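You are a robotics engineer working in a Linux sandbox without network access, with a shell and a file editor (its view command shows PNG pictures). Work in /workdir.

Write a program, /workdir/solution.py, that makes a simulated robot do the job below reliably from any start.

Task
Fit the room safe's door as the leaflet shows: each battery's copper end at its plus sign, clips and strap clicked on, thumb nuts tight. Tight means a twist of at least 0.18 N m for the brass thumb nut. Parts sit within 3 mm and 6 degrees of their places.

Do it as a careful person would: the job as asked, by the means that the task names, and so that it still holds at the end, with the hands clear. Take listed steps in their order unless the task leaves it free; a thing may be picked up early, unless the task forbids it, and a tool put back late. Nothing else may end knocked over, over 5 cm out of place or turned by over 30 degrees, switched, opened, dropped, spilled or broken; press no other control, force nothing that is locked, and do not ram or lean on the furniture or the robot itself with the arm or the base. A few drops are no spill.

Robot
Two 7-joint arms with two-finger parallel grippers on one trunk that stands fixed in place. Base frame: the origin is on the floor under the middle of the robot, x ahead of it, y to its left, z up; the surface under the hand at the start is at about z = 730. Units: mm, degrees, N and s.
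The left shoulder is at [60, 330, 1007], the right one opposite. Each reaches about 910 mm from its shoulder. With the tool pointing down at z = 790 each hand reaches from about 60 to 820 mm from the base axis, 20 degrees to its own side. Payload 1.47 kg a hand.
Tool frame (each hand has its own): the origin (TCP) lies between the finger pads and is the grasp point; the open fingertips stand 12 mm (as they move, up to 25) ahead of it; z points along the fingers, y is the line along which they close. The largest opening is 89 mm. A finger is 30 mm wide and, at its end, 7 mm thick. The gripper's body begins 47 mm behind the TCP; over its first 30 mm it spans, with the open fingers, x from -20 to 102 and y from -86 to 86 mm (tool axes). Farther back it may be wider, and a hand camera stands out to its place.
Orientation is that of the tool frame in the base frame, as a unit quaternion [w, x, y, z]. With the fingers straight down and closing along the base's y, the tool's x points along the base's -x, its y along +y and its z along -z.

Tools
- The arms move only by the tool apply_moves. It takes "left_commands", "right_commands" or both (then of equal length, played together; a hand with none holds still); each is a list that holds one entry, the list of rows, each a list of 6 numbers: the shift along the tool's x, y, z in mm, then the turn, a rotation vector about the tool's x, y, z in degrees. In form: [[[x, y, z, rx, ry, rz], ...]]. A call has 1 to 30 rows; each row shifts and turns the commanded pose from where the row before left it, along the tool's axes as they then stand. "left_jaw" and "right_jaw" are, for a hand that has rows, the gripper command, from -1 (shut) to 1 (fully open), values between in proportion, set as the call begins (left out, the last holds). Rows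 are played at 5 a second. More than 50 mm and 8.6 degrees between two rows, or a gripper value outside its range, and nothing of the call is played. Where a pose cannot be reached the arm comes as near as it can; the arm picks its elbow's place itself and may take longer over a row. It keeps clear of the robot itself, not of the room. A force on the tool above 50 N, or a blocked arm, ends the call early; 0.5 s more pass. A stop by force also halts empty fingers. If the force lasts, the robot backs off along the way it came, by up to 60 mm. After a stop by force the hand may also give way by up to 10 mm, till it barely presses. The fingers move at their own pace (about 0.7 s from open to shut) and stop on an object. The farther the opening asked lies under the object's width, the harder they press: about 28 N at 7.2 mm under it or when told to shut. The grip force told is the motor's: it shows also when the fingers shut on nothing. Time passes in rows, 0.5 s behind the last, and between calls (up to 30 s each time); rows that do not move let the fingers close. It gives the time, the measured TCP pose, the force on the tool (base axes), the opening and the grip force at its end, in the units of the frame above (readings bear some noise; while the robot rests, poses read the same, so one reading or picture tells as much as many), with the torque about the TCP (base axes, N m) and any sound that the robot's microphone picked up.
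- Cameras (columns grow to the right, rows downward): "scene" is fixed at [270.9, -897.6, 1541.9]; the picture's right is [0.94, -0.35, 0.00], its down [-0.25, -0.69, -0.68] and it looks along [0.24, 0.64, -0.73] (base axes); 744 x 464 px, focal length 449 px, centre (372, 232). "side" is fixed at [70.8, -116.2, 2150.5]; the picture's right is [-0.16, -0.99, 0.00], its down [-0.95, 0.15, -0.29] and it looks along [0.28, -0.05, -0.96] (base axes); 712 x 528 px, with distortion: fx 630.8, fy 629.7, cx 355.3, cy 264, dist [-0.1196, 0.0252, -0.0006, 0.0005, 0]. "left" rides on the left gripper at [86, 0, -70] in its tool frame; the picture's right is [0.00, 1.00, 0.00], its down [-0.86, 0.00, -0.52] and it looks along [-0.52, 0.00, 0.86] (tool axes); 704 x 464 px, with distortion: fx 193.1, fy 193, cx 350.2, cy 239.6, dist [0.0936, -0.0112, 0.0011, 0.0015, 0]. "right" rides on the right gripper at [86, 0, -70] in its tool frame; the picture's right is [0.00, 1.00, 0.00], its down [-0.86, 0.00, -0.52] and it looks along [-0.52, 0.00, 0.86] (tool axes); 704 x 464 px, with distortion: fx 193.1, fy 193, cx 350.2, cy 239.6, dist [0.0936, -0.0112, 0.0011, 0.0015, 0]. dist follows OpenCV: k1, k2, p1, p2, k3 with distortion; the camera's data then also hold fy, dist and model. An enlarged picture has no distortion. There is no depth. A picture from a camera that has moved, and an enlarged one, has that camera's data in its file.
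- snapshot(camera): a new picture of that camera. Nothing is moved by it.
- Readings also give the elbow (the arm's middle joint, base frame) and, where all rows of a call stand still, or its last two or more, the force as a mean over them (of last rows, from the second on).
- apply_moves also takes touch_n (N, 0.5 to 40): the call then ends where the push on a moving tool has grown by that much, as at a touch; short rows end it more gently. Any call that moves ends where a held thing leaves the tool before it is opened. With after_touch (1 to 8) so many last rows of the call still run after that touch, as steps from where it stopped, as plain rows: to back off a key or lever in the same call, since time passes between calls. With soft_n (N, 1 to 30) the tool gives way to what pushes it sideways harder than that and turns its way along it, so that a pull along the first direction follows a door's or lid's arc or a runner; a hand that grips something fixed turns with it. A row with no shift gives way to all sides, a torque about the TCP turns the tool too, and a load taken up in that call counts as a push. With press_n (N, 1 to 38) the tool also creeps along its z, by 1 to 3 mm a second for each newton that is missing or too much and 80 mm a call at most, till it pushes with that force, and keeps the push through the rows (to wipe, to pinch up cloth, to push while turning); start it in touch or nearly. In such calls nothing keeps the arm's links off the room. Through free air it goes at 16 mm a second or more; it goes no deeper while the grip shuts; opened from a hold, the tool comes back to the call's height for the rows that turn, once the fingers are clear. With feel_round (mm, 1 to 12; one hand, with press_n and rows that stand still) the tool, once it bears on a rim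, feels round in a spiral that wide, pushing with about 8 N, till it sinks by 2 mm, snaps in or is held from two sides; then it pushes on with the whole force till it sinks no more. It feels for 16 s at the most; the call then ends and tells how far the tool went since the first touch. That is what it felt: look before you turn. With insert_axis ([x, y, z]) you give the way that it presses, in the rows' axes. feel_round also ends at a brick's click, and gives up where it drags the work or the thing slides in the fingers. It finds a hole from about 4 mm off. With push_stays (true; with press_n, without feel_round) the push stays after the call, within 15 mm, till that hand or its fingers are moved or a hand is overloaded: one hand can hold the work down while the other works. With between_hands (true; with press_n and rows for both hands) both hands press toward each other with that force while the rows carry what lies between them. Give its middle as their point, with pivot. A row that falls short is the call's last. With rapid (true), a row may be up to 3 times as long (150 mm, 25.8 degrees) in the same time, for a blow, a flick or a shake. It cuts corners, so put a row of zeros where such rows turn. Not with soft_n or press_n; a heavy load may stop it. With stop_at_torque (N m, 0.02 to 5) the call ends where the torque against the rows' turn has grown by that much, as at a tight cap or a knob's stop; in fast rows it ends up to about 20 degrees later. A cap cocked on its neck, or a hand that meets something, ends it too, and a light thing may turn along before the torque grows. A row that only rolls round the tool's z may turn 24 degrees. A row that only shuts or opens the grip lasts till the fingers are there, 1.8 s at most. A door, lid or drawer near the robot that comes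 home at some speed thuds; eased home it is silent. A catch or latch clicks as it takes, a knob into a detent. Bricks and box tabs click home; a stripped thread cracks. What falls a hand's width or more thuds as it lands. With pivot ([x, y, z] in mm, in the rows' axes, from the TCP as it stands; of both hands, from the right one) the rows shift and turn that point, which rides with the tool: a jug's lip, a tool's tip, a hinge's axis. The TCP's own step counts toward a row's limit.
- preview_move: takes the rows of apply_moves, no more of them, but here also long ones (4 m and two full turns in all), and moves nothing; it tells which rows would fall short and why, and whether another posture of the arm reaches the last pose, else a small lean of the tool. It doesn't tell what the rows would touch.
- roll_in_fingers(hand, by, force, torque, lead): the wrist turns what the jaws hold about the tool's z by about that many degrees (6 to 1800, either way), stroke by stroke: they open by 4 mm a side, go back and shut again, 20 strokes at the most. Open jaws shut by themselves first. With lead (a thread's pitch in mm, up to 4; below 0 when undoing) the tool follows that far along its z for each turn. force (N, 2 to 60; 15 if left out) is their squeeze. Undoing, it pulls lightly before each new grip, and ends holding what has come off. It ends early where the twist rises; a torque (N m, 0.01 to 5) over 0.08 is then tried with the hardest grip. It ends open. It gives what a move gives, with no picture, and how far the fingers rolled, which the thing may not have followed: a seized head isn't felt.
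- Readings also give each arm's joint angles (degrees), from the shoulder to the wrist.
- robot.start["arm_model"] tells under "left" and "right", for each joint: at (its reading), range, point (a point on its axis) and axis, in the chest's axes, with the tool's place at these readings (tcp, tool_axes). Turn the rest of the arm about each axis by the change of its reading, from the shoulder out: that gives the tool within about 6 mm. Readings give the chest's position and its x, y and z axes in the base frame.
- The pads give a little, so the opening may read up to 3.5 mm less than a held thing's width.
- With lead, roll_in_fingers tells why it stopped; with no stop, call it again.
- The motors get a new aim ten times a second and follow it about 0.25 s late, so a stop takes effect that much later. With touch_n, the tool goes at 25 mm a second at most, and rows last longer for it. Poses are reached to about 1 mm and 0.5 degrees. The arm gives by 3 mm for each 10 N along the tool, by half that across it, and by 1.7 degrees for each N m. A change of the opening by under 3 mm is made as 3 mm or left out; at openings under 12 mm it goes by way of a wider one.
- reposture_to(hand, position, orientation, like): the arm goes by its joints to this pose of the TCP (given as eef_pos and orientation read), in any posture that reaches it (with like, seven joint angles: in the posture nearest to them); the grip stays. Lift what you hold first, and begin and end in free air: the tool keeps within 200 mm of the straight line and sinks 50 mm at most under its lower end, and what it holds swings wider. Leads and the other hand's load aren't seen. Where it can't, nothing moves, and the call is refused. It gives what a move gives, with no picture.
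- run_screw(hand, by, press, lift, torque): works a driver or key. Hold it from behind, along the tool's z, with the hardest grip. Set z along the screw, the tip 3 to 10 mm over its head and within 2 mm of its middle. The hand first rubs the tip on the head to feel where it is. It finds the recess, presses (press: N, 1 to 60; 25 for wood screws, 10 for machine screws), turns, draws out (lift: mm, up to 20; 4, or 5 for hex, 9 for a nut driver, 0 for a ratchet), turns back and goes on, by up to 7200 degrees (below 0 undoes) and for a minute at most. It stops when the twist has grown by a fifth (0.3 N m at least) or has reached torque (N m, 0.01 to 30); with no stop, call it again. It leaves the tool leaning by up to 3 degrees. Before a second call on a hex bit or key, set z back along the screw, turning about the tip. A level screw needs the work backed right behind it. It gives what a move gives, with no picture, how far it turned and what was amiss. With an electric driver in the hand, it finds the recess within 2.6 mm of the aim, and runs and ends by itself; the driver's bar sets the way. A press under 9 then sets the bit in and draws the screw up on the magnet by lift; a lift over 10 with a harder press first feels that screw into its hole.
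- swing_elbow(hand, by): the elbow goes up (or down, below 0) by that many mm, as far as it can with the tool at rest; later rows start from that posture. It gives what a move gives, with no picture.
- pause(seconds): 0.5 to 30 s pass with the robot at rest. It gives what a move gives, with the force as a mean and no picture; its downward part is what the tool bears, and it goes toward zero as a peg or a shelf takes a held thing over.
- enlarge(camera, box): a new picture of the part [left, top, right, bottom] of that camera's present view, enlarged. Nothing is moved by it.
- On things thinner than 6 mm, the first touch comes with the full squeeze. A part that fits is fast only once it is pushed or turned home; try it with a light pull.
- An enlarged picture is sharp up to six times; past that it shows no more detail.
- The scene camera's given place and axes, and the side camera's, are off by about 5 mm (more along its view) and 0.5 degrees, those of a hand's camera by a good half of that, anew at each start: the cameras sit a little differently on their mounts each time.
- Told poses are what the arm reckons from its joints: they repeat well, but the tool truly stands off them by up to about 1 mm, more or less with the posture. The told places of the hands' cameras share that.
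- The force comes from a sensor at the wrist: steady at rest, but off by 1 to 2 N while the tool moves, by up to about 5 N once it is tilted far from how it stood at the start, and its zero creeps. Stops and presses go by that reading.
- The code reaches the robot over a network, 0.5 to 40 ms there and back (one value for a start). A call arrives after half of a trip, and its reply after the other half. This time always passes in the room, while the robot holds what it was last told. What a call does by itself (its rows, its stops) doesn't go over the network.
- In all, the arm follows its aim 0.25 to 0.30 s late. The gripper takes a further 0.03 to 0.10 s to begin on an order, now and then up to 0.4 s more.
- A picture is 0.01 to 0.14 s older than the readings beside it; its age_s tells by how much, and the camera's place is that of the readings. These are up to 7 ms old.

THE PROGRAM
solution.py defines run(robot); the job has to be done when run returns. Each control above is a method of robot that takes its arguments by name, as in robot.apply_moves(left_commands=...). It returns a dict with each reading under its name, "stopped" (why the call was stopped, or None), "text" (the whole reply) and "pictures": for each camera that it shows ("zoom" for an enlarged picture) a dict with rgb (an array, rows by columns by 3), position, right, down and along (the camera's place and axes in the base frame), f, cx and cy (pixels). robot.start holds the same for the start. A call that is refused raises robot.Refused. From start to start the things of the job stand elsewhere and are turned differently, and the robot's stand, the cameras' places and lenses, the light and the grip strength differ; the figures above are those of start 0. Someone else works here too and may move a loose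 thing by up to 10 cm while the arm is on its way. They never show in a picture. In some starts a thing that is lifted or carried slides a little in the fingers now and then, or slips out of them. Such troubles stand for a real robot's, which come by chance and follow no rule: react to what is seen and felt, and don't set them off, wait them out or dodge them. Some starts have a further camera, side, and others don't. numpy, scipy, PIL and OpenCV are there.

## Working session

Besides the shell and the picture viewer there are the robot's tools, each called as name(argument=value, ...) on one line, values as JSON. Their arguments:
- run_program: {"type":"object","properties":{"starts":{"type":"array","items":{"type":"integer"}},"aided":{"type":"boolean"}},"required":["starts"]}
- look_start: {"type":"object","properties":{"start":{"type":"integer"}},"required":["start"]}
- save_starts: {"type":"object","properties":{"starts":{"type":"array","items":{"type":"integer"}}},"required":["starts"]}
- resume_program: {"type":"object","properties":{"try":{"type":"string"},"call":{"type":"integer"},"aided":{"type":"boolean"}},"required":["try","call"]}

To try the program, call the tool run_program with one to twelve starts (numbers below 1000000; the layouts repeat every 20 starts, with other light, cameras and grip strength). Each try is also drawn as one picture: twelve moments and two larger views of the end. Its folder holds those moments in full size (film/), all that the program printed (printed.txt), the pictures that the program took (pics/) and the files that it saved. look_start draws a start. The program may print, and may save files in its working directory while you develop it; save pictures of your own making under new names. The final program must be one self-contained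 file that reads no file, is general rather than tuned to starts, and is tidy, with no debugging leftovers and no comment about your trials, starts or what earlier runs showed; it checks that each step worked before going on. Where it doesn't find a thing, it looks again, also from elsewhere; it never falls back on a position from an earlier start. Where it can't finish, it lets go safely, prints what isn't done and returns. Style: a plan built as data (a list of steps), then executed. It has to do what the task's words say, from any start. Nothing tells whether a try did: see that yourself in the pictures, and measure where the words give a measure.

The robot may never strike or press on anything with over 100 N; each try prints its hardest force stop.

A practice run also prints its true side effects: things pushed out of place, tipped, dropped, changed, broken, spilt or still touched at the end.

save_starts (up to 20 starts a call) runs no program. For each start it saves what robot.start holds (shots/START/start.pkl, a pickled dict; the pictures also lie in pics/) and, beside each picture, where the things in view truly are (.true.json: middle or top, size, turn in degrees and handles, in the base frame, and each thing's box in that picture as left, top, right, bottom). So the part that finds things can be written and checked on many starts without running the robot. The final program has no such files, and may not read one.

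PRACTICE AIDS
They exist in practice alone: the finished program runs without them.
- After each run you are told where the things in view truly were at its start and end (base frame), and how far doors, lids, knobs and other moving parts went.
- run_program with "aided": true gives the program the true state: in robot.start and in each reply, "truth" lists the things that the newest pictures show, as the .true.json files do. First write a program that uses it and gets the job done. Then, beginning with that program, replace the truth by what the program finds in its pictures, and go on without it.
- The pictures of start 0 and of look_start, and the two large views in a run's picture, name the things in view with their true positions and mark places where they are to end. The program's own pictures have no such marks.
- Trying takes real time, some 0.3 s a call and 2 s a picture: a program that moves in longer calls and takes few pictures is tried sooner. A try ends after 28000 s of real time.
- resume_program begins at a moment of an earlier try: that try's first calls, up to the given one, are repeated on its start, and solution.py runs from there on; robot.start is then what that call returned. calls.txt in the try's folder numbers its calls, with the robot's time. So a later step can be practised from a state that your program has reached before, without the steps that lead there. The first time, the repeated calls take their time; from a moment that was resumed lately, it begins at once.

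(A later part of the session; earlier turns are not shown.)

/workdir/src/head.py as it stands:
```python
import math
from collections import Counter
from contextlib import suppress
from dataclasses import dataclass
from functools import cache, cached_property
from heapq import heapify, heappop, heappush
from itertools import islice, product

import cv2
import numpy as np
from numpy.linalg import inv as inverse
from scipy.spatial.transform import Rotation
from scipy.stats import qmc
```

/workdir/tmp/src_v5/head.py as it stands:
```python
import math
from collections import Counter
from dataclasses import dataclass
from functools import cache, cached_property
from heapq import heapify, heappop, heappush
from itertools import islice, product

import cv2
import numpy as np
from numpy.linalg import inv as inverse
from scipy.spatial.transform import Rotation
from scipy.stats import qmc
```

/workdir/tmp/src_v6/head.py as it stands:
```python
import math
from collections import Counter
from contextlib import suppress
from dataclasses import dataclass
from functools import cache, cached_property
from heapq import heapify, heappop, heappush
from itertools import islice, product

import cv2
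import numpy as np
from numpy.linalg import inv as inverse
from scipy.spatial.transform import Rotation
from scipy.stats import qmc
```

```bash
cd /workdir; grep -A45 'STEP first thumb' runs/021_start54/printed.txt | cut -c1-260 | head -60; for s in 020_start26 020_start30 021_start40 021_start42 021_start47; do grep STEP runs/$s/printed.txt | awk '{printf "%s ", $NF}'; echo; done
```

```text
STEP first thumb nut 699.1
 direct right 25.2 0 14 0.4 [ 535.45 -294.52  766.99] 0.0 pick 0.0 put 0.0
  [p118]  see thumb nut 0.73 [1.11 3.18 0.04] [-0.  0.  0.]
  grip 25.2 14 24.1 27.8 [0.0, 0.0, -0.2] [-6.7, 39.5, -11.9, 97.8, 11.1, 43.7, 5.7]
  [p119]  held 0.79 moved [ 0.62 -0.14 -0.29] [0.   0.03 0.  ]
  [p120]  load 0.74 0.74 0.76 0 [-0.  0.  0.] [ 0. -0. -0.] 24.1
  door 0.7 [ 0.47  0.1  -0.06] [-0.05 -0.08 -0.12] 729.52
  line 15.72
  [p121]  load 0.74 0.74 0.76 0 [-0.  0.  0.] [ 0. -0.  0.] 24.1
  door 0.77 [-0.51 -0.07  0.03] [-0.01 -0.04 -0.04] 729.58
  line 1.39
  down [-0.57  0.59 -0.54] [-0.1, 0.5, 0.5] 
  roll None 1090.0 [535.7, -294.0, 793.3] [50.9, 25.5, -47.3, 125.2, 28.6, 40.8, 175.5] 
  roll None 900.0 [536.0, -294.6, 790.9] [49.0, 25.5, -45.6, 124.7, 28.7, 41.3, 175.2] 
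  roll the twist at the wrist rose to the torque asked for 183.0 [536.5, -294.7, 790.6] [17.9, 18.6, -13.8, 125.7, 7.8, 37.3, 28.7] 
  [p122]  door 0.7 [ 0.32 -0.22 -0.22] [-0.   -0.01 -0.07] 729.37
  seated 0.7 [0.36 0.06 0.5 ] [ 0.22  0.26 -0.  ]
STEP second thumb nut 874.4
 ferry right 25.2 10 14 35.3 [ 603.14 -527.07  730.  ] 0.0 pick 10.0 put 10.0
  [p123]  see thumb nut 0.67 [2.67 3.89 0.12] [-0.  0.  0.]
  grip 25.2 14 24.1 22.5 [-0.2, -0.4, -0.3] [-3.4, 55.0, -22.2, 72.4, 33.8, 57.1, 84.4]
  [p124]  held 0.88 moved [ 0.22  0.52 -0.17] [-0.01  0.03  0.  ]
  [p125]  load 0.88 0.88 0.88 0 [0. 0. 0.] [-0.  0.  0.] 24.1
 direct right 25.2 0 14 0.6 [ 391.21 -292.34  766.77] 0.0 pick 0.0 put 0.0
  [p126]  see thumb nut 0.76 [-1.06 -0.28  0.03] [-0. -0. -0.]
  grip 25.2 14 25.5 25.8 [0.0, -0.2, -0.8] [-12.2, 37.0, -8.8, 102.0, 7.7, 41.5, -24.9]
  [p127]  held 0.8 moved [ 0.06 -0.37  0.02] [ 0.02  0.02 -0.  ]
  [p128]  load 0.75 0.75 0.76 0 [ 0.  0. -0.] [ 0. -0. -0.] 25.5
  door 0.82 [ 0.02 -0.1  -0.06] [-0.01 -0.02 -0.08] 729.31
  line 15.53
  [p129]  load 0.76 0.76 0.77 0 [0. 0. 0.] [ 0. -0.  0.] 25.5
  door 0.88 [-0.01  0.27  0.13] [-0.01 -0.03 -0.04] 729.47
  line 0.71
  down [ 0.32  0.62 -0.17] [-0.6, 0.0, 0.3] 
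  roll None 1050.0 [392.5, -292.0, 791.7] [-4.8, -4.4, 11.5, 155.7, 2.7, 29.5, 156.0] 
  roll None 900.0 [392.2, -292.2, 788.8] [-4.7, -4.0, 11.3, 156.2, 2.7, 28.3, 155.8] 
  roll the twist at the wrist rose to the torque asked for 222.0 [392.2, -291.8, 786.7] [4.5, -3.5, 2.0, 156.2, 1.2, 27.8, -18.8] 
  [p130]  door 0.85 [-0.02  0.09  0.22] [-0.01 -0.01  0.04] 729.72
  seated 0.72 [ 0.01 -0.37  0.47] [ 0.5   0.21 -0.  ]
  [p131]  [p132]  door 0.86 [ 0.36 -0.56 -0.63] [-0.04 -0.13  0.21] 729.12
  seated 0.75 [-0.88  0.2   0.65] [ 0.94 -1.09  0.19]
  door 0.86 [-0.    0.   -0.21] [-0.05 -0.11  0.  ] 729.06
  seated 0.53 [ 0.06  1.82 -0.09] [-0.71 -1.48 -2.03]
  door 0.86 [ 0.   -0.   -0.14] [-0.05 -0.11 -0.  ] 729.06
  seated 0.75 [-0.61  0.12  1.36] [ 0.09 -0.01  0.59]
  door 0.86 [ 0.   -0.   -0.13] [-0.05 -0.11  0.  ] 729.06
8.8 81.8 107.3 133.3 156.4 161.2 236.1 252.4 270.3 288.2 304.2 327.7 349.4 371.4 396.9 419.6 445.4 469.6 634.5 808.2 
9.1 83.8 102.1 130.6 161.8 179.8 198.0 214.8 233.8 250.9 269.7 286.6 306.7 323.1 346.3 380.4 406.1 570.0 
9.6 99.4 123.4 158.9 197.8 224.7 245.0 268.6 290.1 314.4 354.4 448.2 473.5 495.0 514.6 597.6 603.7 663.6 740.5 762.6 938.4 
9.5 66.1 94.2 127.5 139.3 212.6 300.7 323.3 343.6 368.4 389.6 413.9 430.5 529.9 552.4 573.2 599.7 635.5 675.5 703.7 876.1 1061.1 
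9.8 104.0 130.2 166.0 198.4 222.4 242.6 265.2 288.6 310.9 331.9 353.0 374.5 403.5 533.6 567.6 588.9 767.9 975.1 
```

```bash
cd /workdir; cat src/d_vision.py
```

```text
# ---------------------------------------------------------------- seeing

SCATTER = qmc.Halton(6, scramble=False).random(700) * 2 - 1


def sample(image, pixels):
    """Bilinear samples of an image at an array of (column, row) places."""
    grid = np.asarray(pixels, np.float32).reshape(len(pixels), -1, 2)
    values = cv2.remap(image, grid, None, cv2.INTER_LINEAR, borderMode=cv2.BORDER_CONSTANT)
    return values.reshape(np.shape(pixels)[:-1] + image.shape[2:])


def edge_tensor(rgb, blur):
    """Per pixel: the squared relative colour slope along x, across and along y."""
    smooth = cv2.GaussianBlur(rgb.astype(np.float32), (0, 0), blur)
    level = cv2.GaussianBlur(smooth, (0, 0), 3 * blur + 2) + 25
    dx, dy = (cv2.Scharr(smooth, -1, *d, scale=1 / 32) / level for d in ((1, 0), (0, 1)))
    return np.dstack([(dx * dx).mean(2), (dx * dy).mean(2), (dy * dy).mean(2)])


def slope_across(tensor, nx, ny):
    """The slope of edges whose normal is about (nx, ny); other edges count nothing."""
    across = tensor[..., 0] * nx * nx + 2 * tensor[..., 1] * nx * ny + tensor[..., 2] * ny * ny
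    return np.sqrt(np.maximum(3 * across - 2 * (tensor[..., 0] + tensor[..., 2]), 0))


class Picture:
    """A picture without distortion, and the camera that took it."""

    def __init__(self, data, mount, screens, table):
        self.rgb = data["rgb"]
        self.table = table  # The table's colour as this camera sees it.
        self.focal = data["f"]
        self.centre = np.array([data["cx"], data["cy"]]) - 0.5
        self.told = pose(data["position"])
        self.told[:3, :3] = Rotation.from_matrix(
            np.c_[data["right"], data["down"], data["along"]]).as_matrix()
        self.camera = self.told @ mount
        self.tool = self.told @ inverse(CAMERA_IN_TOOL)
        self.screens = [(shape, self.tool) for shape in screens]
        self.tensor = edge_tensor(self.rgb, 0.9)
        slope = np.sqrt(self.tensor[::4, ::4, 0] + self.tensor[::4, ::4, 2])
        self.grain = float(np.percentile(slope, 45))

    def project(self, points):
        local = carry(inverse(self.camera), points)
        return local[..., :2] / np.maximum(local[..., 2:], 1.0) * self.focal + self.centre

    def pixel_at(self, points):
        """The size of a pixel at these points, in mm."""
        return float(np.mean((points - self.camera[:3, 3]) @ self.camera[:3, 2])) / self.focal

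    def on_table(self, pixel):
        ray = self.camera[:3, :3] @ np.r_[(pixel - self.centre) / self.focal, 1]
        return self.camera[:3, 3] + ray * (self.camera[2, 3] - TABLE) / max(-ray[2], 0.1)

    def inside(self, pixels, border=3):
        limit = np.array(self.rgb.shape[1::-1]) - border
        return ((pixels > border) & (pixels < limit)).all(-1)

    def screened(self, points, others=()):
        """Which points are out of the picture, or behind the hand or other things."""
        hidden = ~self.inside(self.project(points))
        for shape, frame in [*self.screens, *others]:
            back = inverse(frame)
            hidden[~hidden] = shape.hides(carry(back, points[~hidden]),
                                          carry(back, self.camera[:3, 3]), 0.7)
        return hidden

    def shows(self, thing, others=()):
        """The share of a thing that is in view."""
        return 1 - self.screened(carry(thing.frame, thing.kind.rough.edges[::2, :3]), others).mean()

    def contour(self, shape, frame, others=()):
        """A shape's visible edge samples in the base frame: point, tangent, weight."""
        points, tangent, weight = shape.contour(carry(inverse(frame), self.camera[:3, 3]))
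        world = carry(frame, points)
        keep = ~self.screened(world, others)
        return world[keep], tangent[keep] @ frame[:3, :3].T, weight[keep]

    def ignore(self, shape, frame):
        """Blank out the edges that a known thing accounts for."""
        radius = max(2, round(1.2 / self.pixel_at(frame[:3, 3])))
        for pixel in self.project(self.contour(shape, frame)[0]).round().astype(int).tolist():
            cv2.circle(self.tensor, pixel, radius, (0, 0, 0), -1)

    def edges_near(self, points, tangent, reach):
        """Edges within reach mm to either side of contour samples.

        Gives each sample's sideways direction in space, the edges' offsets along it in mm and
        their strengths from 0 to 1.
        """
        sideways = unit(np.cross(tangent, points - self.camera[:3, 3]))
        pixels = self.project(points)
        along = unit(self.project(points + tangent * 0.1) - pixels)
        normal = along[:, ::-1] * [1, -1]
        scale = ((self.project(points + sideways * 0.1) - pixels) * normal).sum(1) * 10
        half = int(np.clip(reach * np.median(np.abs(scale)), 4, 60))
        steps = np.arange(-half, half + 1.0)
        places = pixels[:, None] + steps[:, None] * normal[:, None]
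        tensor = sum(sample(self.tensor, places + k * along[:, None]) for k in (-1.5, 0, 1.5)) / 3
        slope = slope_across(tensor, normal[:, :1], normal[:, 1:])
        left, middle, right = slope[:, :-2], slope[:, 1:-1], slope[:, 2:]
        peak = (middle > left) & (middle >= right)
        exact = steps[1:-1] + 0.5 * (right - left) / np.maximum(2 * middle - left - right, 1e-9)
        excess = np.maximum(middle - self.grain, 0) * peak
        strength = excess ** 2 / (excess ** 2 + (0.012 + self.grain) ** 2)
        best = np.argsort(-strength, axis=1)[:, :6]
        return (sideways, np.take_along_axis(exact, best, 1) / scale[:, None],
                np.take_along_axis(strength, best, 1))


def likeliest(offsets, strength, spread):
    """For each sample, the edge most likely to be its own: offset and trust."""
    trust = strength * np.exp(-0.5 * np.minimum((offsets / spread) ** 2, 50))
    best = trust.argmax(1)[:, None]
    return np.take_along_axis(offsets, best, 1)[:, 0], np.take_along_axis(trust, best, 1)[:, 0]


def twist_rows(points, sideways, frame):
    """How a small shift (mm) and turn (degrees) in a frame's axes move points sideways."""
    moment = np.cross(points - frame[:3, 3], sideways) * math.pi / 180
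    return np.hstack([sideways @ frame[:3, :3], moment @ frame[:3, :3]])


@dataclass(eq=False)
class Thing:
    """A thing of some kind at a pose, and how well the pictures showed it there (0 to 1)."""
    kind: Kind
    frame: np.ndarray
    score: float = 0.0

    @property
    def solid(self):
        return self.kind.rough, self.frame

    @property
    def middle(self):
        return carry(self.frame, self.kind.middle)

    @property
    def tilt(self):
        return float(slant(self.frame[:3, 2]))

    @property
    def perched(self):
        """Whether it lies on something rather than flat on the table."""
        return lowest(*self.solid) > TABLE + 2.5

    def refit(self, pictures, leeway, others):
        """Fit it to pictures, within a leeway along and about the base's axes."""
        kind, start, leeway = self.kind, self.frame, np.array(leeway, float)
        leeway[5] *= kind.period > 90 or abs(self.frame[2, 2]) < 0.99
        self.frame, self.score = fit(kind.rough, self.frame, pictures, leeway, others, pose(self.middle))
        if kind.rough is not kind.shape and pictures[0].pixel_at(self.middle) < 0.45:
            rest = (min(leeway[2], 1.5), *leeway[3:5] / 2, kind.period / 2)
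            self.frame, self.score = max((fit(kind.shape, frame, pictures, (*shift, *rest), others)
                                          for frame, shift in ((self.frame, (1, 1)), (start, leeway[:2]))),
                                         key=lambda result: result[1])
        roll = round(heading((self.frame[2, 2], -self.frame[2, 1])) / kind.roll) * kind.roll
        self.frame = self.frame @ turned_about(kind.middle, (roll, 0, 0), np.eye(4))

    def surround(self, gap):
        """Points on the table, so far outside its footprint."""
        hull = carry(self.frame, self.kind.rough.hull)
        outward = np.array([bearing(angle) for angle in range(0, 360, 15)])
        points = hull[(hull @ outward.T).argmax(0)] + outward * gap
        points = np.vstack([points, (points + np.roll(points, 1, 0))[::3] / 2])
        return np.c_[points[:, :2], np.full(len(points), TABLE)]


class Evidence:
    """The edges that pictures show near a shape's contour, linear in a twist about a pivot."""

    def __init__(self, shape, frame, pivot, pictures, others, reach):
        rows, offsets, strengths, weights, pixels = [], [], [], [], []
        for picture in pictures:
            points, tangent, weight = picture.contour(shape, frame, others)
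            if len(points) < 8:
                continue
            pixel = picture.pixel_at(points)
            sideways, offset, strength = picture.edges_near(points, tangent, reach + 3 * pixel)
            rows.append(twist_rows(points, sideways, pivot))
            offsets.append(offset), strengths.append(strength), weights.append(weight)
            pixels.append(np.full(len(points), pixel))
        self.found = bool(rows)
        if rows:
            self.rows, self.offsets, self.strengths, self.pixel, weight = map(
                np.concatenate, (rows, offsets, strengths, pixels, weights))
            self.weight = weight / weight.sum()

    def scores(self, twists, spread, most=250):
        """For each twist, the share of the contour that then lies on edges."""
        some = slice(None, None, 1 + len(self.rows) // most)
        moved = (twists @ self.rows[some].T).astype(np.float32)
        width = np.maximum(self.pixel[some], spread).astype(np.float32)
        best = np.zeros_like(moved)
        for offset, strength in zip(self.offsets[some].T, self.strengths[some].T):
            np.maximum(best, strength * np.exp(-0.5 * ((offset - moved) / width) ** 2), out=best)
        return best @ self.weight[some] / self.weight[some].sum()

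    def settle(self, twist, spreads, leeway, gone):
        """The best twist near this one. The prior draws the twist toward -gone."""
        prior = 1 / np.maximum(leeway / 2, 1e-3) ** 2
        for spread in spreads:
            width = np.maximum(self.pixel, spread)[:, None]
            miss, trust = likeliest(self.offsets - (self.rows @ twist)[:, None], self.strengths, width)
            weight = trust * self.weight / (0.03 + 0.1 * width[:, 0]) ** 2
            normal = self.rows.T @ (self.rows * weight[:, None]) + np.diag(prior)
            twist = twist + np.linalg.solve(normal, self.rows.T @ (weight * miss) - prior * (gone + twist))
        return twist


def fit(shape, frame, pictures, leeway, others=(), pivot=None):
    """Move a pose till the shape's contour lies on the pictures' edges; returns it and a score.

    The leeway tells how far it may be off along and about the axes of the pivot (its own frame
    if there is none). Others are solids that may hide the shape.
    """
    pivot = frame if pivot is None else pivot
    leeway, held = np.array(leeway, float), inverse(pivot) @ frame
    size = np.linalg.norm(carry(held, shape.edges[:, :3]), axis=1).max()
    reach = math.hypot(leeway[:3].max(), math.radians(leeway[3:].max()) * size)
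    evidence = Evidence(shape, frame, pivot, pictures, others, reach)
    if not evidence.found:
        return frame, 0.0
    tries, spread = np.vstack([np.zeros(6), SCATTER * leeway]), reach / 8
    leaders = tries[np.argsort(-evidence.scores(tries, spread))[:8]]
    settled = np.array([evidence.settle(twist, spread * np.array([1, 0.7, 0.5, 0.3, 0.2, 0]), leeway, 0)
                        for twist in leaders])
    merit = evidence.scores(settled, 0.15) - 0.01 * ((settled / np.maximum(leeway, 1e-3)) ** 2).sum(1)
    gone = settled[merit.argmax()]
    for spread in (max(0.4, reach / 12), 0.25, 0.15):
        there = pivot @ pose(gone[:3], gone[3:])
        evidence = Evidence(shape, there @ held, there, pictures, others, 2 * spread)
        if not evidence.found:
            return frame, 0.0
        twist = evidence.settle(np.zeros(6), [spread] * 4, leeway, gone)
        gone = gone + twist
    return pivot @ pose(gone[:3], gone[3:]) @ held, float(evidence.scores(twist[None], 0.25, 9999)[0])


# Ranges of redness, blueness and lightness against the table, as logarithms of ratios.
PAINTS = {
    "table": ((-0.04, 0.04), (-0.07, 0.03), (-0.5, 0.15)),
    "wood": ((0.1, 0.3), (-0.35, -0.1), (-0.6, 0.0)),
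    "slate": ((-0.16, -0.03), (0.12, 0.35), (-1.3, -0.3)),
    "steel": ((-0.1, 0.0), (0.05, 0.18), (-1.0, 0.7)),
    "white": ((-0.05, 0.02), (0.05, 0.16), (-0.1, 0.4)),
    "ivory": ((-0.03, 0.02), (0.015, 0.07), (0.02, 0.4)),
    "brass": ((0.0, 0.22), (-0.75, -0.25), (-0.8, 0.5)),
    "gilt": ((-0.15, 0.25), (-0.75, -0.2), (-0.9, 0.4)),
    "copper": ((0.2, 0.6), (-1.1, -0.25), (-1.4, 0.1)),
    "red": ((0.6, 1.2), (-0.25, 0.05), (-1.3, -0.3)),
    "blue": ((-0.8, -0.2), (0.35, 0.9), (-1.3, -0.2)),
    "teal": ((-1.4, -0.3), (0.03, 0.25), (-1.0, 0.0)),
    "green": ((-0.9, -0.15), (-0.3, 0.05), (-1.2, -0.1)),
    "black": ((-0.15, 0.05), (0.0, 0.3), (-2.5, -0.5)),
}


def log_colours(rgb):
    """Each pixel's redness, blueness and lightness; and the same for patches of 8 by 8."""
    red, green, blue = cv2.split(np.log(cv2.GaussianBlur(rgb.astype(np.float32), (0, 0), 1) + 8))
    colour = np.dstack([red - green, blue - green, green])
    return colour, cv2.resize(colour, None, fx=1 / 8, fy=1 / 8, interpolation=cv2.INTER_AREA)


def table_colour(rgb):
    """The table's colour in a wide view, where it is the yellowest of the large surfaces."""
    _, small = log_colours(rgb)
    low, high = np.percentile(small[..., 1], (8, 22))
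    return np.median(small[(small[..., 1] >= low) & (small[..., 1] <= high)], axis=0)


def tint(picture):
    """Each pixel's colour against that of the table near it."""
    (colour, small), table = log_colours(picture.rgb), picture.table
    for blur, lightness in ((30, 0.8), (4, 0.45)):
        weight = np.exp(-(((small - table) / (0.05, 0.04, lightness)) ** 2).sum(2))
        table = table + (cv2.GaussianBlur((small - table) * weight[..., None], (0, 0), blur)
                         / (cv2.GaussianBlur(weight, (0, 0), blur)[..., None] + 0.02))
    return colour - cv2.resize(table, colour.shape[1::-1]).astype(np.float32)


def likeness(tints, paint):
    """How well tints go with a paint, from 0 to 1. The ground is the table or the wooden rack."""
    if paint == "ground":
        return np.maximum(likeness(tints, "table"), likeness(tints, "wood"))
    low, high = np.array(PAINTS[paint], np.float32).T
    beyond = np.maximum(np.maximum(low - tints, tints - high), 0) / (0.25 * (high - low) + 0.005)
    return np.exp(-0.5 * (beyond ** 2).sum(-1))


class Overhead:
    """A picture laid flat on level planes, to search it for things of known shape."""

    def __init__(self, picture, cell, others=(), point=None, radius=550):
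        self.picture, self.cell, self.others = picture, cell, others
        point = picture.camera[:3, 3] if point is None else point
        size = np.array(picture.rgb.shape[1::-1])
        corners = np.array([picture.on_table(pixel) for pixel in rectangle(size / 2, size)])
        low = np.maximum(corners.min(0), point - radius)[:2]
        high = np.minimum(corners.max(0), point + radius)[:2]
        self.grid = np.dstack(np.meshgrid(*(np.arange(a, b, cell) for a, b in zip(low, high))))
        blur = 0.4 * cell / picture.pixel_at(picture.on_table(size / 2))
        self.smooth = cv2.GaussianBlur(picture.rgb, (0, 0), max(blur, 0.5))
        self.tint = tint(picture)
        self.border = 110
        self.planes, self.layers = {}, {}

    def plane(self, level):
        """At one height: the edges, the tints and what is out of view."""
        points = np.dstack([self.grid, np.full(self.grid.shape[:2], TABLE + level)])
        pixels, coarse = self.picture.project(points), points[::3, ::3]
        hidden = self.picture.screened(coarse.reshape(-1, 3), self.others).reshape(coarse.shape[:2])
        hidden = cv2.dilate(cv2.resize(hidden.astype(np.uint8), points.shape[1::-1]), None) > 0
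        return edge_tensor(sample(self.smooth, pixels), 0.5), sample(self.tint, pixels), hidden

    def layer(self, level, feature):
        """How well a paint, or an edge whose normal has some heading, shows at one height."""
        if level not in self.planes:
            self.planes[level] = self.plane(level)
        tensor, tints, hidden = self.planes[level]
        if isinstance(feature, str):
            strength = likeness(tints, feature)
        else:
            slope = slope_across(tensor, *bearing(feature)[:2]) ** 2
            strength = slope / (slope + 0.03 ** 2)
        strength = (cv2.blur(strength, (3, 3)) + cv2.dilate(strength, None)) / 2
        strength[hidden] = 0.2
        return np.pad((strength * 250).astype(np.uint16), self.border, constant_values=50)

    def mean(self, points, features):
        """The mean showing of features at points, with the points' origin in each cell."""
        rows, columns = self.grid.shape[:2]
        total = np.zeros((rows, columns), np.uint16)
        cells = np.round(points / self.cell / (1, 1, 2)).astype(int) + (self.border, self.border, 0)
        for (x, y, z), feature in zip(cells.tolist(), features):
            if (z, feature) not in self.layers:
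                self.layers[z, feature] = self.layer(z * 2 * self.cell, feature)
            total += self.layers[z, feature][y:y + rows, x:x + columns]
        return total * np.float32(1 / 250 / len(points))

    def search(self, kind, rest, count, yaws=None):
        """The likeliest poses of a thing in some resting pose, given over the table's level."""
        points, tangent = kind.rough.top_view(rest, 70)
        normals = np.degrees(np.arctan2(tangent[:, 1], tangent[:, 0])) + 90
        paints = [(paint, carry(rest, spots)) for paint, spots in kind.rough.paints.items()]
        if lowest(kind.rough, rest) < 1 and kind.grips:
            paints.append(("ground", Thing(kind, rest).surround(12) - UP * TABLE))
        period = kind.period if abs(rest[2, 2]) > 0.99 else 360
        step = math.degrees(2 * self.cell / np.linalg.norm(points[:, :2], axis=1).max())
        best, best_yaw = np.zeros(self.grid.shape[:2], np.float32), np.zeros(self.grid.shape[:2])
        for yaw in np.arange(*(yaws or (0, period if period > 90 else step)), step):
            turned = flat(0, 0, 0, yaw)
            merit = self.mean(carry(turned, points), np.round((normals + yaw) / 22.5) % 8 * 22.5) ** 2
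            for paint, spots in paints:
                merit *= 0.2 + 0.8 * self.mean(carry(turned, spots), [paint] * len(spots))
            best_yaw[merit > best] = yaw
            np.maximum(best, merit, out=best)
        found = []
        for _ in range(count):
            _, merit, _, (x, y) = cv2.minMaxLoc(best)
            found.append(Thing(kind, flat(*self.grid[y, x], TABLE, best_yaw[y, x]) @ rest, merit))
            cv2.circle(best, (x, y), 4, 0, -1)
        return found

    def colours(self, thing):
        """How well a thing's paints show, and the ground round it if it lies on that."""
        shape, frame = thing.solid
        eye, merit = carry(inverse(frame), self.picture.camera[:3, 3]), 1.0
        paints = [(paint, carry(frame, spots)) for paint, spots in shape.paints.items()]
        if not thing.perched:
            paints.append(("ground", thing.surround(12)))
        for paint, spots in paints:
            local = carry(inverse(frame), spots)
            in_view = ~self.picture.screened(spots, self.others)
            shown = spots[in_view & ~shape.hides(local + unit(eye - local) * 6, eye, 0)]
            if len(shown):
                merit *= min(1.0, 0.2 + likeness(sample(self.tint, self.picture.project(shown)), paint).mean())
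            else:
                merit *= 0.85 if in_view.any() and len(shape.paints) > 2 else 0.5
        return merit

    def judge(self, thing, shift, turning):
        """A copy of a thing, fitted to the picture within so many mm and degrees, and scored."""
        picture, thing = self.picture, Thing(thing.kind, thing.frame)
        thing.refit([picture], (shift, shift, 1, 0.3, 0.3, turning), self.others)
        thing.score *= self.colours(thing) * min(1.0, 0.3 + picture.shows(thing, self.others))
        return thing

    def recognise(self, kind, rest=np.eye(4), count=6, yaws=None):
        """Search for a kind of thing; gives what may be one, each fitted and scored."""
        return [self.judge(thing, 2 * self.cell, 10 / self.cell)
                for thing in self.search(kind, rest, count, yaws) if thing.score > 0.1]
```

```bash
cd /workdir; cat t3.py; cat dev.py; free -m; ls runs | wc -l; du -sh runs
```

```text
from dev import *
import time,truth
WANT=Counter({BAR:2,CLIP:2,YOKE:1,BARREL:1,MOTOR:1,SMALL_GEAR:1,LARGE_GEAR:1,BOARD:1,BATTERY:4,STRAP:1,BRIDGE:1,NUT:2})
NAME={'guide clip':'clip','worm motor':'motor','double-a battery':'battery'}
OLD=(0,5,7,11,13,14,15,17)
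def survey_pics(i):
    if i in OLD:
        FM=ld('tmp/fing.pkl')[1]; N=CAMERA_IN_TOOL; n=OLD.index(i)
        D=ld(f'runs/008_start{i}/data.pkl'); M={h:inverse(N)@inverse(FM[2*n+k])@N for k,h in enumerate(('right','left'))}
        S=[d for k,d in D.items() if k[0]=='s']; return [Picture(d,M[d['hand']],[fingers(round(d['width']))],np.median([table_colour(e['rgb']) for e in S if e['hand']==d['hand']],axis=0)) for d in S]
    return [getpic(f'runs/013_start{i}',n) for n in range(1,7)]
if __name__=='__main__':
  Bs=ld('tmp/benches.pkl')
  for i in map(int,sys.argv[1:]) if sys.argv[1:] else range(20):
    P=survey_pics(i)
    t=time.time(); B=Bench(WANT); B.find_fixtures(P); t1=time.time(); B.find_parts(P)
    err=[]
    for tr in truth.things(i):
        c=[th for th in B.loose if th.kind.name==NAME.get(tr['name'],tr['name'])]
        if c:
            th=min(c,key=lambda th:np.hypot(*(th.frame[:2,3]-tr['centre'][:2]))); err.append(np.hypot(*(th.frame[:2,3]-tr['centre'][:2])))
            if th.kind.period>90 and abs(wrap(turn_of(th.frame)[2]-tr['yaw'],th.kind.period))>3: print('yaw',tr['name'],turn_of(th.frame),tr['yaw'])
    print(i,'%.1f %.1f'%(t1-t,time.time()-t1),'door %.2f leaf %.2f rack %.2f'%(B.door.score,B.leaflet.score,B.rack.score if B.rack else 0),[k.name for k in B.lacking()],'err',np.sort(err)[-3:],'low',[(t.kind.name,round(t.score,2)) for t in sorted(B.loose,key=lambda t:t.score)[:3]],flush=True)
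    Bs[i]=[(t.kind.name,t.frame) for t in B.fixtures()+B.loose]

import glob,pickle,sys,os
_src=open('/workdir/src/head.py').read()+''.join(open(f).read() for f in sorted(glob.glob('/workdir/src/[a-z]_*.py')))
exec(compile(_src,'/workdir/solution.py','exec'))
np.set_printoptions(precision=2,suppress=True,linewidth=170)
def ld(f): return pickle.load(open(f if f.endswith('.pkl') else f+'.pkl','rb'))
def ortho(pic,frame,xr,yr,z,s=4,grid=10):
    xs=np.arange(xr[0],xr[1],1/s); ys=np.arange(yr[1],yr[0],-1/s)
    X,Y=np.meshgrid(xs,ys); P=carry(frame,np.dstack([X,Y,X*0+z]))
    im=sample(pic.rgb,pic.project(P))[:,:,::-1].copy()
    im=(255*(im/255.)**0.7).astype(np.uint8); o=im.copy()
    for x in range(-(-xr[0]//grid)*grid,xr[1],grid):
        u=int((x-xr[0])*s); cv2.line(o,(u,0),(u,im.shape[0]),(0,255,255) if x%50 else (0,0,255),1)
    for y in range(-(-yr[0]//grid)*grid,yr[1],grid):
        v=int((yr[1]-y)*s); cv2.line(o,(0,v),(im.shape[1],v),(0,255,255) if y%50 else (0,0,255),1)
    im=cv2.addWeighted(im,.75,o,.25,0)
    for x in range(-(-xr[0]//grid)*grid,xr[1],grid): cv2.putText(im,str(x),(int((x-xr[0])*s)-8,10),0,.33,(255,255,255),1)
    for y in range(-(-yr[0]//grid)*grid,yr[1],grid): cv2.putText(im,str(y),(0,int((yr[1]-y)*s)+3),0,.33,(255,255,255),1)
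    return im
def overlay(pic,items,k=1,gamma=.7,im=None):
    if im is None: im=cv2.resize((255*(pic.rgb[:,:,::-1]/255.)**gamma).astype(np.uint8),None,fx=k,fy=k,interpolation=cv2.INTER_CUBIC)
    for i,it in enumerate(items):
        P,T,W=pic.contour(it[0],it[1],it[2] if len(it)>2 else ())
        for u,v in (pic.project(P)+.5)*k-.5: cv2.circle(im,(int(u*16),int(v*16)),12,[(0,255,0),(255,0,255),(0,0,255),(255,255,0)][i%4],-1,cv2.LINE_AA,4)
    return im
def tile(ims,cols,out='/workdir/tmp/m.png',labels=None):
    H=max(i.shape[0] for i in ims); W=max(i.shape[1] for i in ims); rows=-(-len(ims)//cols)
    M=np.zeros((rows*H,cols*W,3),np.uint8)
    for k,im in enumerate(ims):
        M[k//cols*H:k//cols*H+im.shape[0],k%cols*W:k%cols*W+im.shape[1]]=im
        if labels: cv2.putText(M,str(labels[k]),(k%cols*W+3,k//cols*H+14),0,.45,(0,255,255),1)
    cv2.imwrite(out,M)
KN={k.name:k for k in list(globals().values()) if isinstance(k,Kind)}
@cache
def tables(run,hand):
    T=[]
    for n in range(1,11):
        if not os.path.exists(f'{run}/p{n}.pkl'): break
        d=ld(f'{run}/p{n}.pkl')
        if d['hand']==hand and d['width']>80: T.append(table_colour(cv2.imdecode(d['jpg'],-1)))
    return np.median(T,axis=0)
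def getpic(run,n,screens=True):
    d=ld(f'{run}/p{n}.pkl'); d['rgb']=cv2.imdecode(d['jpg'],-1)
    if d.get('bgr'): d['rgb']=d['rgb'][:,:,::-1].copy()
    p=Picture(d,d['mount'],[fingers(round(d['width']))] if screens else [],d['table'] if 'table' in d else tables(run,d['hand'])); p.w=d['width']; p.n=n; return p
def show(run,sel,cols=2,k=1,raw=False):
    L=ld(f'{run}/log.pkl'); ims=[]; lab=[]
    for i in sel:
        e=L[i]; p=getpic(run,e['n']); im=overlay(p,[] if raw else [(KN[e['kind']].shape,e['frame'])]); ims.append(cv2.resize(im,None,fx=k,fy=k,interpolation=cv2.INTER_AREA)); lab.append(f"{i} {e['tag']} {e['kind']} p{e['n']}")
    tile(ims,cols,labels=lab)
def note(*w): print(*w)
def record(*a): pass
               total        used        free      shared  buff/cache   available
Mem:            3984         375        3277          13         566        3608
Swap:              0           0           0
83
5.3G	runs
```

```bash
cd /workdir; cat src/e_arm.py
```

```text
# ---------------------------------------------------------------- arms

class Trouble(Exception):
    """A step went otherwise than planned."""


class DoorMoved(Trouble):
    """The door has to be found anew."""


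class Lost(Trouble):
    """A search of the whole table was in vain."""


def lens_pose(eye, yaw, pitch):
    """The tool pose whose camera, at eye, has its clear view pitched so far from straight down."""
    tool = hand_pose((0, 0, 0), yaw, lean_toward(yaw, pitch + 12))
    return shifted(tool, np.array(eye) - carry(tool, CAMERA_IN_TOOL[:3, 3]))


class Arm:
    """One arm with its gripper and its camera."""

    CLEAR_VIEW = (174, 50, 526, 282)

    def __init__(self, robot, name):
        self.robot, self.name = robot, name
        self.reading = robot.start
        chest = pose(robot.start["chest position"])
        chest[:3, :3] = np.array(robot.start["chest axes"]).T
        self.chain = Chain(robot.start["arm_model"][name], chest)
        self.lens = robot.start["pictures"][name]
        self.mount, self.calibrated = np.eye(4), False
        self.tables = []  # The table's colour in each wide view.
        self.aim = self.measured()
        outward = np.sign(self.chain.shoulder[1])
        self.berth = hand_pose(self.chain.shoulder + (300, 150 * outward, 80), 25 * outward)
        self.load = None  # What it holds, posed in the tool's frame.
        self.grip = 0.0
        self.heard = ""

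    @property
    def parked(self):
        return np.linalg.norm(self.aim[:3, 3] - self.berth[:3, 3]) < 10

    @property
    def holding(self):
        return self.read("width") > max(self.grip - 4.5, 0.8)

    @property
    def wound(self):
        """Whether the forearm has rolled over, though the tool points down."""
        return slant(-self.aim[:3, 2]) < 15 and abs(self.read("joint angles")[4]) > 85

    def read(self, key):
        return self.reading[f"{self.name}_{key}"]

    def measured(self):
        w, x, y, z = self.read("orientation")
        tool = pose(self.read("eef_pos"))
        tool[:3, :3] = Rotation.from_quat([x, y, z, w]).as_matrix()
        return tool

    def reaches(self, tool, wrist_bend=-90.0):
        """Whether the arm reaches a pose, with its wrist bent down by at least so much."""
        joints = self.chain.solve(tool) if abs(self.chain.wrist_turn(tool)) < 160 else None
        return joints is not None and joints[5] > wrist_bend

    def crosses(self, tools):
        """Whether the wrist would come near the other arm in its berth."""
        wrist = tools[..., :3, 3] - tools[..., :3, 2] * self.chain.hand
        shoulder, berth = (point * (1, -1, 1) for point in (self.chain.shoulder, self.berth[:3, 3]))
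        return (wrist - shoulder) @ unit(np.cross(UP, berth - shoulder)) * np.sign(self.chain.shoulder[1]) < 200

    def call(self, control, **arguments):
        """Use a control that moves the arm; returns why it stopped early, or None."""
        try:
            self.reading = getattr(self.robot, control)(**arguments)
        except self.robot.Refused as refusal:
            self.aim = self.measured()
            raise Trouble(f"{control} was refused ({refusal})") from refusal
        self.heard += "".join(line for line in self.reading["text"].splitlines() if "heard" in line)
        if self.reading["stopped"] or control != "apply_moves":
            self.aim = self.measured()
        return self.reading["stopped"]

    def between(self, start, goal, step=48.0):
        """Poses along a straight way, turning the way that the wrist's range allows."""
        (yaw, lean), (last_yaw, last_lean) = yaw_and_lean(start), yaw_and_lean(goal)
        lean, last_lean = turn(-UP * yaw) @ lean, turn(-UP * last_yaw) @ last_lean
        twist = (wrap(self.chain.azimuth(goal) - self.chain.azimuth(start))
                 + self.chain.wrist_turn(goal) - self.chain.wrist_turn(start))
        twist = wrap(twist) if abs(wrap(twist)) < 15 else twist
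        count = math.ceil(max(np.linalg.norm(goal[:3, 3] - start[:3, 3]) / step,
                              (abs(twist) + np.linalg.norm(last_lean - lean)) / 8.4, 1))
        return [flat(*(start[:3, 3] * (1 - t) + goal[:3, 3] * t), yaw + twist * t)
                @ hand_pose((0, 0, 0), 0, lean * (1 - t) + last_lean * t)
                for t in np.arange(1, count + 1) / count]

    def play(self, poses, width=None, **options):
        """Go through poses, a row each; returns why the arm stopped short, or None."""
        changes = [inverse(here) @ there for here, there in zip([self.aim, *poses], poses)]
        rows = [[*change[:3, 3].tolist(), *turn_of(change).tolist()] for change in changes]
        if width is not None:
            options[f"{self.name}_jaw"] = float(np.clip(width / 44.5 - 1, -1, 1))
        self.aim = poses[-1]
        for first in range(0, len(rows), 30):
            if self.call("apply_moves", **{f"{self.name}_commands": [rows[first:first + 30]]}, **options):
                return self.reading["stopped"]
        return None

    def move(self, *goals, step=48.0, **options):
        """Go through poses in straight lines; returns why the arm stopped short, or None."""
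        return self.play([tool for start, goal in zip([self.aim, *goals], goals)
                          for tool in self.between(start, goal, step)], **options)

    def go(self, *goals, **options):
        """Move through free air, make sure of having got there, and learn from what is missing."""
        for way in (goals, goals[-1:]):
            stopped = self.move(*way, **options)
            miss = inverse(self.aim) @ self.measured()
            shift, angle = np.linalg.norm(miss[:3, 3]), np.linalg.norm(turn_of(miss))
            if shift > 2 and np.linalg.norm(self.read("contact_force")) > 8:
                raise Trouble(f"the {self.name} hand has met something")
            share = 1.0 if shift > 2 or angle > 1 else 0.4
            self.aim = self.aim @ pose(miss[:3, 3] * share, turn_of(miss) * share)
            if stopped:
                break
            if shift < 5 and angle < 3:
                return
            note("  missed", miss[:3, 3], turn_of(miss), self.reading["text"].replace("\n", " | "))  #dev
        if not stopped:
            self.unwind()
        raise Trouble(f"the {self.name} arm didn't get there ({stopped or 'out of reach'})")

    def roll(self, angle):
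        """Turn about the tool's own z."""
        count = math.ceil(abs(angle) / 20) or 1
        self.play([self.aim @ flat(0, 0, 0, angle * (k + 1) / count) for k in range(count)])

    def set_width(self, width):
        self.play([self.aim], width=width)

    def reposture(self, goal):
        """Go to a pose in free air by the joints, with the elbow up."""
        x, y, z, w = Rotation.from_matrix(goal[:3, :3]).as_quat().tolist()
        self.call("reposture_to", hand=self.name, position=goal[:3, 3].tolist(),
                  orientation=[w, x, y, z], like=self.chain.solve(goal).tolist())

    def unwind(self):
        """Get out of an awkward posture: elbow up, hand up, and to the berth by the joints."""
        note("  unwind", self.read("joint angles"), self.read("elbow"), self.read("eef_pos"))  #dev
        with suppress(Trouble):
            self.call("swing_elbow", hand=self.name, by=300.0)
        for _ in range(5):
            if self.aim[2, 3] < TABLE + 170:
                self.move(raised(self.aim, TABLE + 190 - self.aim[2, 3]), step=12)
                self.aim = self.measured()
        try:
            self.reposture(self.berth)
        except Trouble:
            self.move(self.berth)
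            self.reposture(self.berth)

    def lift_elbow(self):
        """Bring the elbow back up if it has drifted aside."""
        joints = self.chain.solve(self.aim)
        if joints is not None:
            elbow = self.chain.forward(joints)[1][3]
            if np.linalg.norm(elbow - self.read("elbow")) > 90 and elbow[2] > self.read("elbow")[2] + 10:
                before = self.read("elbow"), self.read("joint angles")  #dev
                self.call("swing_elbow", hand=self.name, by=float(elbow[2] - self.read("elbow")[2]))
                note("  elbow", before, elbow, self.read("elbow"), self.read("joint angles"))  #dev

    def look(self, box=CLEAR_VIEW):
        data = self.robot.enlarge(camera=self.name, box=[int(side) for side in box])["pictures"]["zoom"]
        if box is self.CLEAR_VIEW or not self.tables:
            self.tables.append(table_colour(data["rgb"]))
        picture = Picture(data, self.mount, [fingers(round(self.read("width")))], np.median(self.tables, axis=0))
        keep(picture, data, self)  #dev
        return picture

    def look_at(self, points, margin):
        """An enlarged picture of some points and of so many mm round them."""
        lens, local = self.lens, carry(inverse(self.measured() @ CAMERA_IN_TOOL @ self.mount), points)
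        matrix = np.array([[lens["f"], 0, lens["cx"]], [0, lens["fy"], lens["cy"]], [0, 0, 1]])
        local[:, 2] = np.maximum(local[:, 2], np.linalg.norm(local[:, :2], axis=1) / 1.7)
        pixels = cv2.projectPoints(local, np.zeros(3), np.zeros(3), matrix, np.array(lens["dist"]))[0][:, 0]
        pad, size = margin * lens["f"] / local[:, 2].mean(), np.array(lens["rgb"].shape[1::-1])
        low, high = pixels.min(0) - pad, pixels.max(0) + pad
        half = size * np.clip(((high - low) / size).max(), 1 / 5, 1) / 2
        middle = np.clip((low + high) / 2, half, size - half)
        return self.look([*(middle - half), *(middle + half)])

    def calibrate(self):
        """Learn how the camera sits on its mount, from where it sees its own fingers."""
        offsets = []
        for width, box in ((30, (280, 250, 420, 342)), (60, (255, 245, 445, 370))):
            self.set_width(width)
            picture = self.look(box)
            picture.screens = []
            frame, score = fit(finger_outline(self.read("width")), picture.tool, [picture],
                               (7, 7, 8, 0.3, 0.3, 0.3), pivot=picture.tool @ pose((0, 0, 15)))
            if score < 0.7:
                return
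            offset = inverse(frame) @ picture.tool
            offsets.append(np.r_[offset[:3, 3], turn_of(offset)])
        mean = np.mean(offsets, axis=0)
        self.mount = inverse(CAMERA_IN_TOOL) @ pose(mean[:3], mean[3:]) @ CAMERA_IN_TOOL
        self.calibrated = True
```

```bash
cd /workdir; cat src/b_shapes.py
```

```text
# ---------------------------------------------------------------- shapes

def rectangle(centre, size):
    return np.array(centre) + np.array([(-1, -1), (1, -1), (1, 1), (-1, 1)]) * np.array(size) / 2


class Shape:
    """A rigid thing as a union of convex solids, with sample points along its edges.

    An edge sample holds: the core point of the rounded edge, its tangent, the normals of the
    two faces that meet there, the rounding radius and a weight.
    """

    def __init__(self, step):
        self.step = step
        self.solids = []
        self.edges = np.zeros((0, 14))
        self.paints = {}
        self.hull = np.zeros((0, 3))

    def _edge(self, points, tangent, first, second, radius, weight=1.0):
        columns = [np.broadcast_to(c, points.shape) for c in (points, tangent, first, second)]
        rest = np.broadcast_to([radius, weight], (len(points), 2))
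        self.edges = np.vstack([self.edges, np.hstack(columns + [rest])])

    def _along(self, start, end):
        count = max(1, round(np.linalg.norm(end - start) / self.step))
        return start + np.outer((np.arange(count) + 0.5) / count, end - start)

    def _round(self, radius, least=12):
        count = max(least, round(2 * math.pi * radius / self.step))
        angles = np.arange(count) * 2 * math.pi / count
        return np.c_[np.cos(angles), np.sin(angles), 0 * angles]

    def _solid(self, corners, low, high, frame):
        """Add a convex prism; returns the outward normals of its sides."""
        normals = unit(np.cross(np.roll(corners, -1, 0) - corners, UP))
        faces = np.vstack([normals, UP, -UP]) @ frame[:3, :3].T
        offsets = np.r_[(normals * corners).sum(1), high, -low] + faces @ frame[:3, 3]
        self.solids.append(np.c_[faces, offsets])
        gap = max(self.step, 4)
        levels = np.linspace(low, high, 2 + int((high - low) / gap))
        rim = np.vstack([np.linspace(a, b, 2 + int(np.linalg.norm(b - a) / gap))[1:]
                         for a, b in zip(corners, np.roll(corners, -1, 0))])
        self.hull = np.vstack([self.hull] + [carry(frame, rim + UP * z) for z in levels])
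        return normals

    def prism(self, corners, low, high, bevel=0.0, frame=np.eye(4), weight=1.0, foot=True):
        """An upright convex prism; its corners run counter-clockwise."""
        corners = np.c_[np.array(corners, float), np.zeros(len(corners))]
        normals = self._solid(corners, low, high, frame)
        before = np.roll(normals, 1, 0)
        core = corners - bevel * (normals + before) / (1 + (normals * before).sum(1))[:, None]
        bottom, top = UP * (low + bevel), UP * (high - bevel)
        rotation = frame[:3, :3]
        for here, there, normal, last in zip(core, np.roll(core, -1, 0), normals, before):
            runs = [(here + top, there + top, UP), (here + bottom, here + top, last)]
            if foot:
                runs.append((here + bottom, there + bottom, -UP))
            for start, end, other in runs if weight else ():
                if np.linalg.norm(end - start) > 0.6 * self.step:
                    self._edge(carry(frame, self._along(start, end)), rotation @ unit(end - start),
                               rotation @ normal, rotation @ other, bevel, weight)
        return self

    def box(self, centre, size, low, high, **style):
        return self.prism(rectangle(centre, size), low, high, **style)

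    def rod(self, centre, radius, low, high, bevel=0.0, frame=np.eye(4), weight=1.0, foot=True):
        """An upright cylinder."""
        centre, rotation = np.array([*centre, 0.0]), frame[:3, :3]
        facets = np.array([bearing(angle) for angle in range(0, 360, 30)])
        self._solid(centre + facets * radius, low, high, frame)
        if not weight:
            return self
        out = self._round(radius)
        for level, face in [(high - bevel, UP), (low + bevel, -UP)][:1 + foot]:
            self._edge(carry(frame, centre + out * (radius - bevel) + UP * level),
                       np.cross(UP, out) @ rotation.T, out @ rotation.T, rotation @ face,
                       bevel, weight)
        axis = carry(frame, self._along(centre + UP * (low + bevel), centre + UP * (high - bevel)))
        for sense in (1, -1):
            self._edge(axis, sense * rotation[:, 2], 0, 0, radius, weight)
        return self

    def circle(self, centre, radius, level, weight=1.0):
        """A hole's rim or a painted circle on a top face."""
        out = self._round(radius, 20)
        self._edge(np.array([*centre, level]) + out * radius, np.cross(UP, out), UP, UP, 0, weight)
        return self

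    def line(self, start, end, normal=UP, weight=1.0):
        start, end = np.array(start, float), np.array(end, float)
        self._edge(self._along(start, end), unit(end - start), normal, normal, 0, weight)
        return self

    def outline(self, corners, level, weight=1.0, frame=np.eye(4)):
        """A closed line on a top face."""
        corners = carry(frame, np.c_[np.array(corners, float), np.full(len(corners), level)])
        for start, end in zip(corners, np.roll(corners, -1, 0)):
            self.line(start, end, frame[:3, 2], weight)
        return self

    def band(self, radius, level, frame):
        """A painted line round a cylinder."""
        out = self._round(radius)
        normal = out @ frame[:3, :3].T
        self._edge(carry(frame, out * radius + UP * level), np.cross(UP, out) @ frame[:3, :3].T,
                   normal, normal, 0)
        return self

    def paint(self, name, xs, ys, *levels):
        """Spots on or just under the surface that show a known colour."""
        spots = np.array(list(product(xs, ys, levels)), float)
        self.paints[name] = np.vstack([self.paints.get(name, spots[:0]), spots])
        return self

    def contour(self, eye):
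        """The edge samples that an eye sees, all in the shape's frame: point, tangent, weight."""
        core, tangent, first, second = (self.edges[:, i:i + 3] for i in (0, 3, 6, 9))
        radius, weight = self.edges[:, 12:13], self.edges[:, 13]
        view = unit(eye - core)
        sees = np.c_[(first * view).sum(1), (second * view).sum(1)]
        middle, side = unit(first + second), unit(np.cross(tangent, view))
        curved, crease = ~middle.any(1), sees.min(1) > 0.05
        grazing = np.where(radius[:, 0] > 1.3, 0.05, 0.15)
        side[(side * middle).sum(1) < 0] *= -1
        points = core + np.where(crease[:, None], middle, side) * radius
        weight = weight * np.where(crease, np.clip(1.3 - radius[:, 0], 0, 1), 1)
        keep = (curved | (sees.max(1) > grazing)) & (weight > 0)
        keep[keep] = ~self.hides((points + 0.42 * radius * middle + 1.5 * view)[keep], eye, -0.1)
        return points[keep], tangent[keep], weight[keep]

    def top_view(self, rest, count):
        """So many of the level edge samples that show from above in a resting pose."""
        points, tangent, weight = self.contour(carry(inverse(rest), UP * 1e5))
        total = np.cumsum(weight * (np.abs(tangent @ rest[2, :3]) < 0.9))
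        chosen = np.searchsorted(total, (np.arange(count) + 0.5) / count * total[-1])
        return carry(rest, points[chosen]), tangent[chosen] @ rest[:3, :3].T

    def hides(self, points, eye, margin):
        """Which points lie in or behind the solids, grown by margin; all in the shape's frame."""
        hidden = np.zeros(len(points), bool)
        for planes in self.solids:
            outside = points @ planes[:, :3].T - planes[:, 3] - margin
            at_eye = planes[:, :3] @ eye - planes[:, 3] - margin
            with np.errstate(divide="ignore", invalid="ignore"):
                crossing = outside / (outside - at_eye)
            enter = np.where(outside > 0, crossing, 0).max(1)
            leave = np.where(at_eye > 0, crossing, 1).min(1)
            hidden |= (enter < leave) & ~((outside > 0) & (at_eye > 0)).any(1)
        return hidden

    @cached_property
    def corners(self):
        """The corners of the box round it, the lowest first and the highest last."""
        return np.array(list(product(*zip(self.hull.min(0), self.hull.max(0)))))

    def contains(self, points, gap):
        """Whether any of some points, in the shape's frame, lies within about gap of it."""
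        points = points[((points > self.corners[0] - gap) & (points < self.corners[-1] + gap)).all(1)]
        return len(points) > 0 and any((points @ planes[:, :3].T - planes[:, 3]).max(1).min() < gap
                                       for planes in self.solids)

    def covers(self, points, gap):
        """Whether all of some points, in the shape's frame, lie within about gap of it."""
        depths = [(points @ planes[:, :3].T - planes[:, 3]).max(1) for planes in self.solids]
        return np.min(depths, axis=0).max() < gap


def collides(shape, frame, obstacles, gap):
    """Whether a shape at a pose comes within gap of any of a list of (shape, frame)."""
    for other, there in obstacles:
        between = inverse(there) @ frame
        box = carry(between, shape.corners)
        if (box.min(0) < other.corners[-1] + gap).all() and (box.max(0) > other.corners[0] - gap).all():
            if (other.contains(carry(between, shape.hull), gap)
                    or shape.contains(carry(inverse(between), other.hull), gap)):
                return True
    return False


def lowest(shape, frame):
    return float((shape.hull @ frame[2, :3]).min() + frame[2, 3])
```

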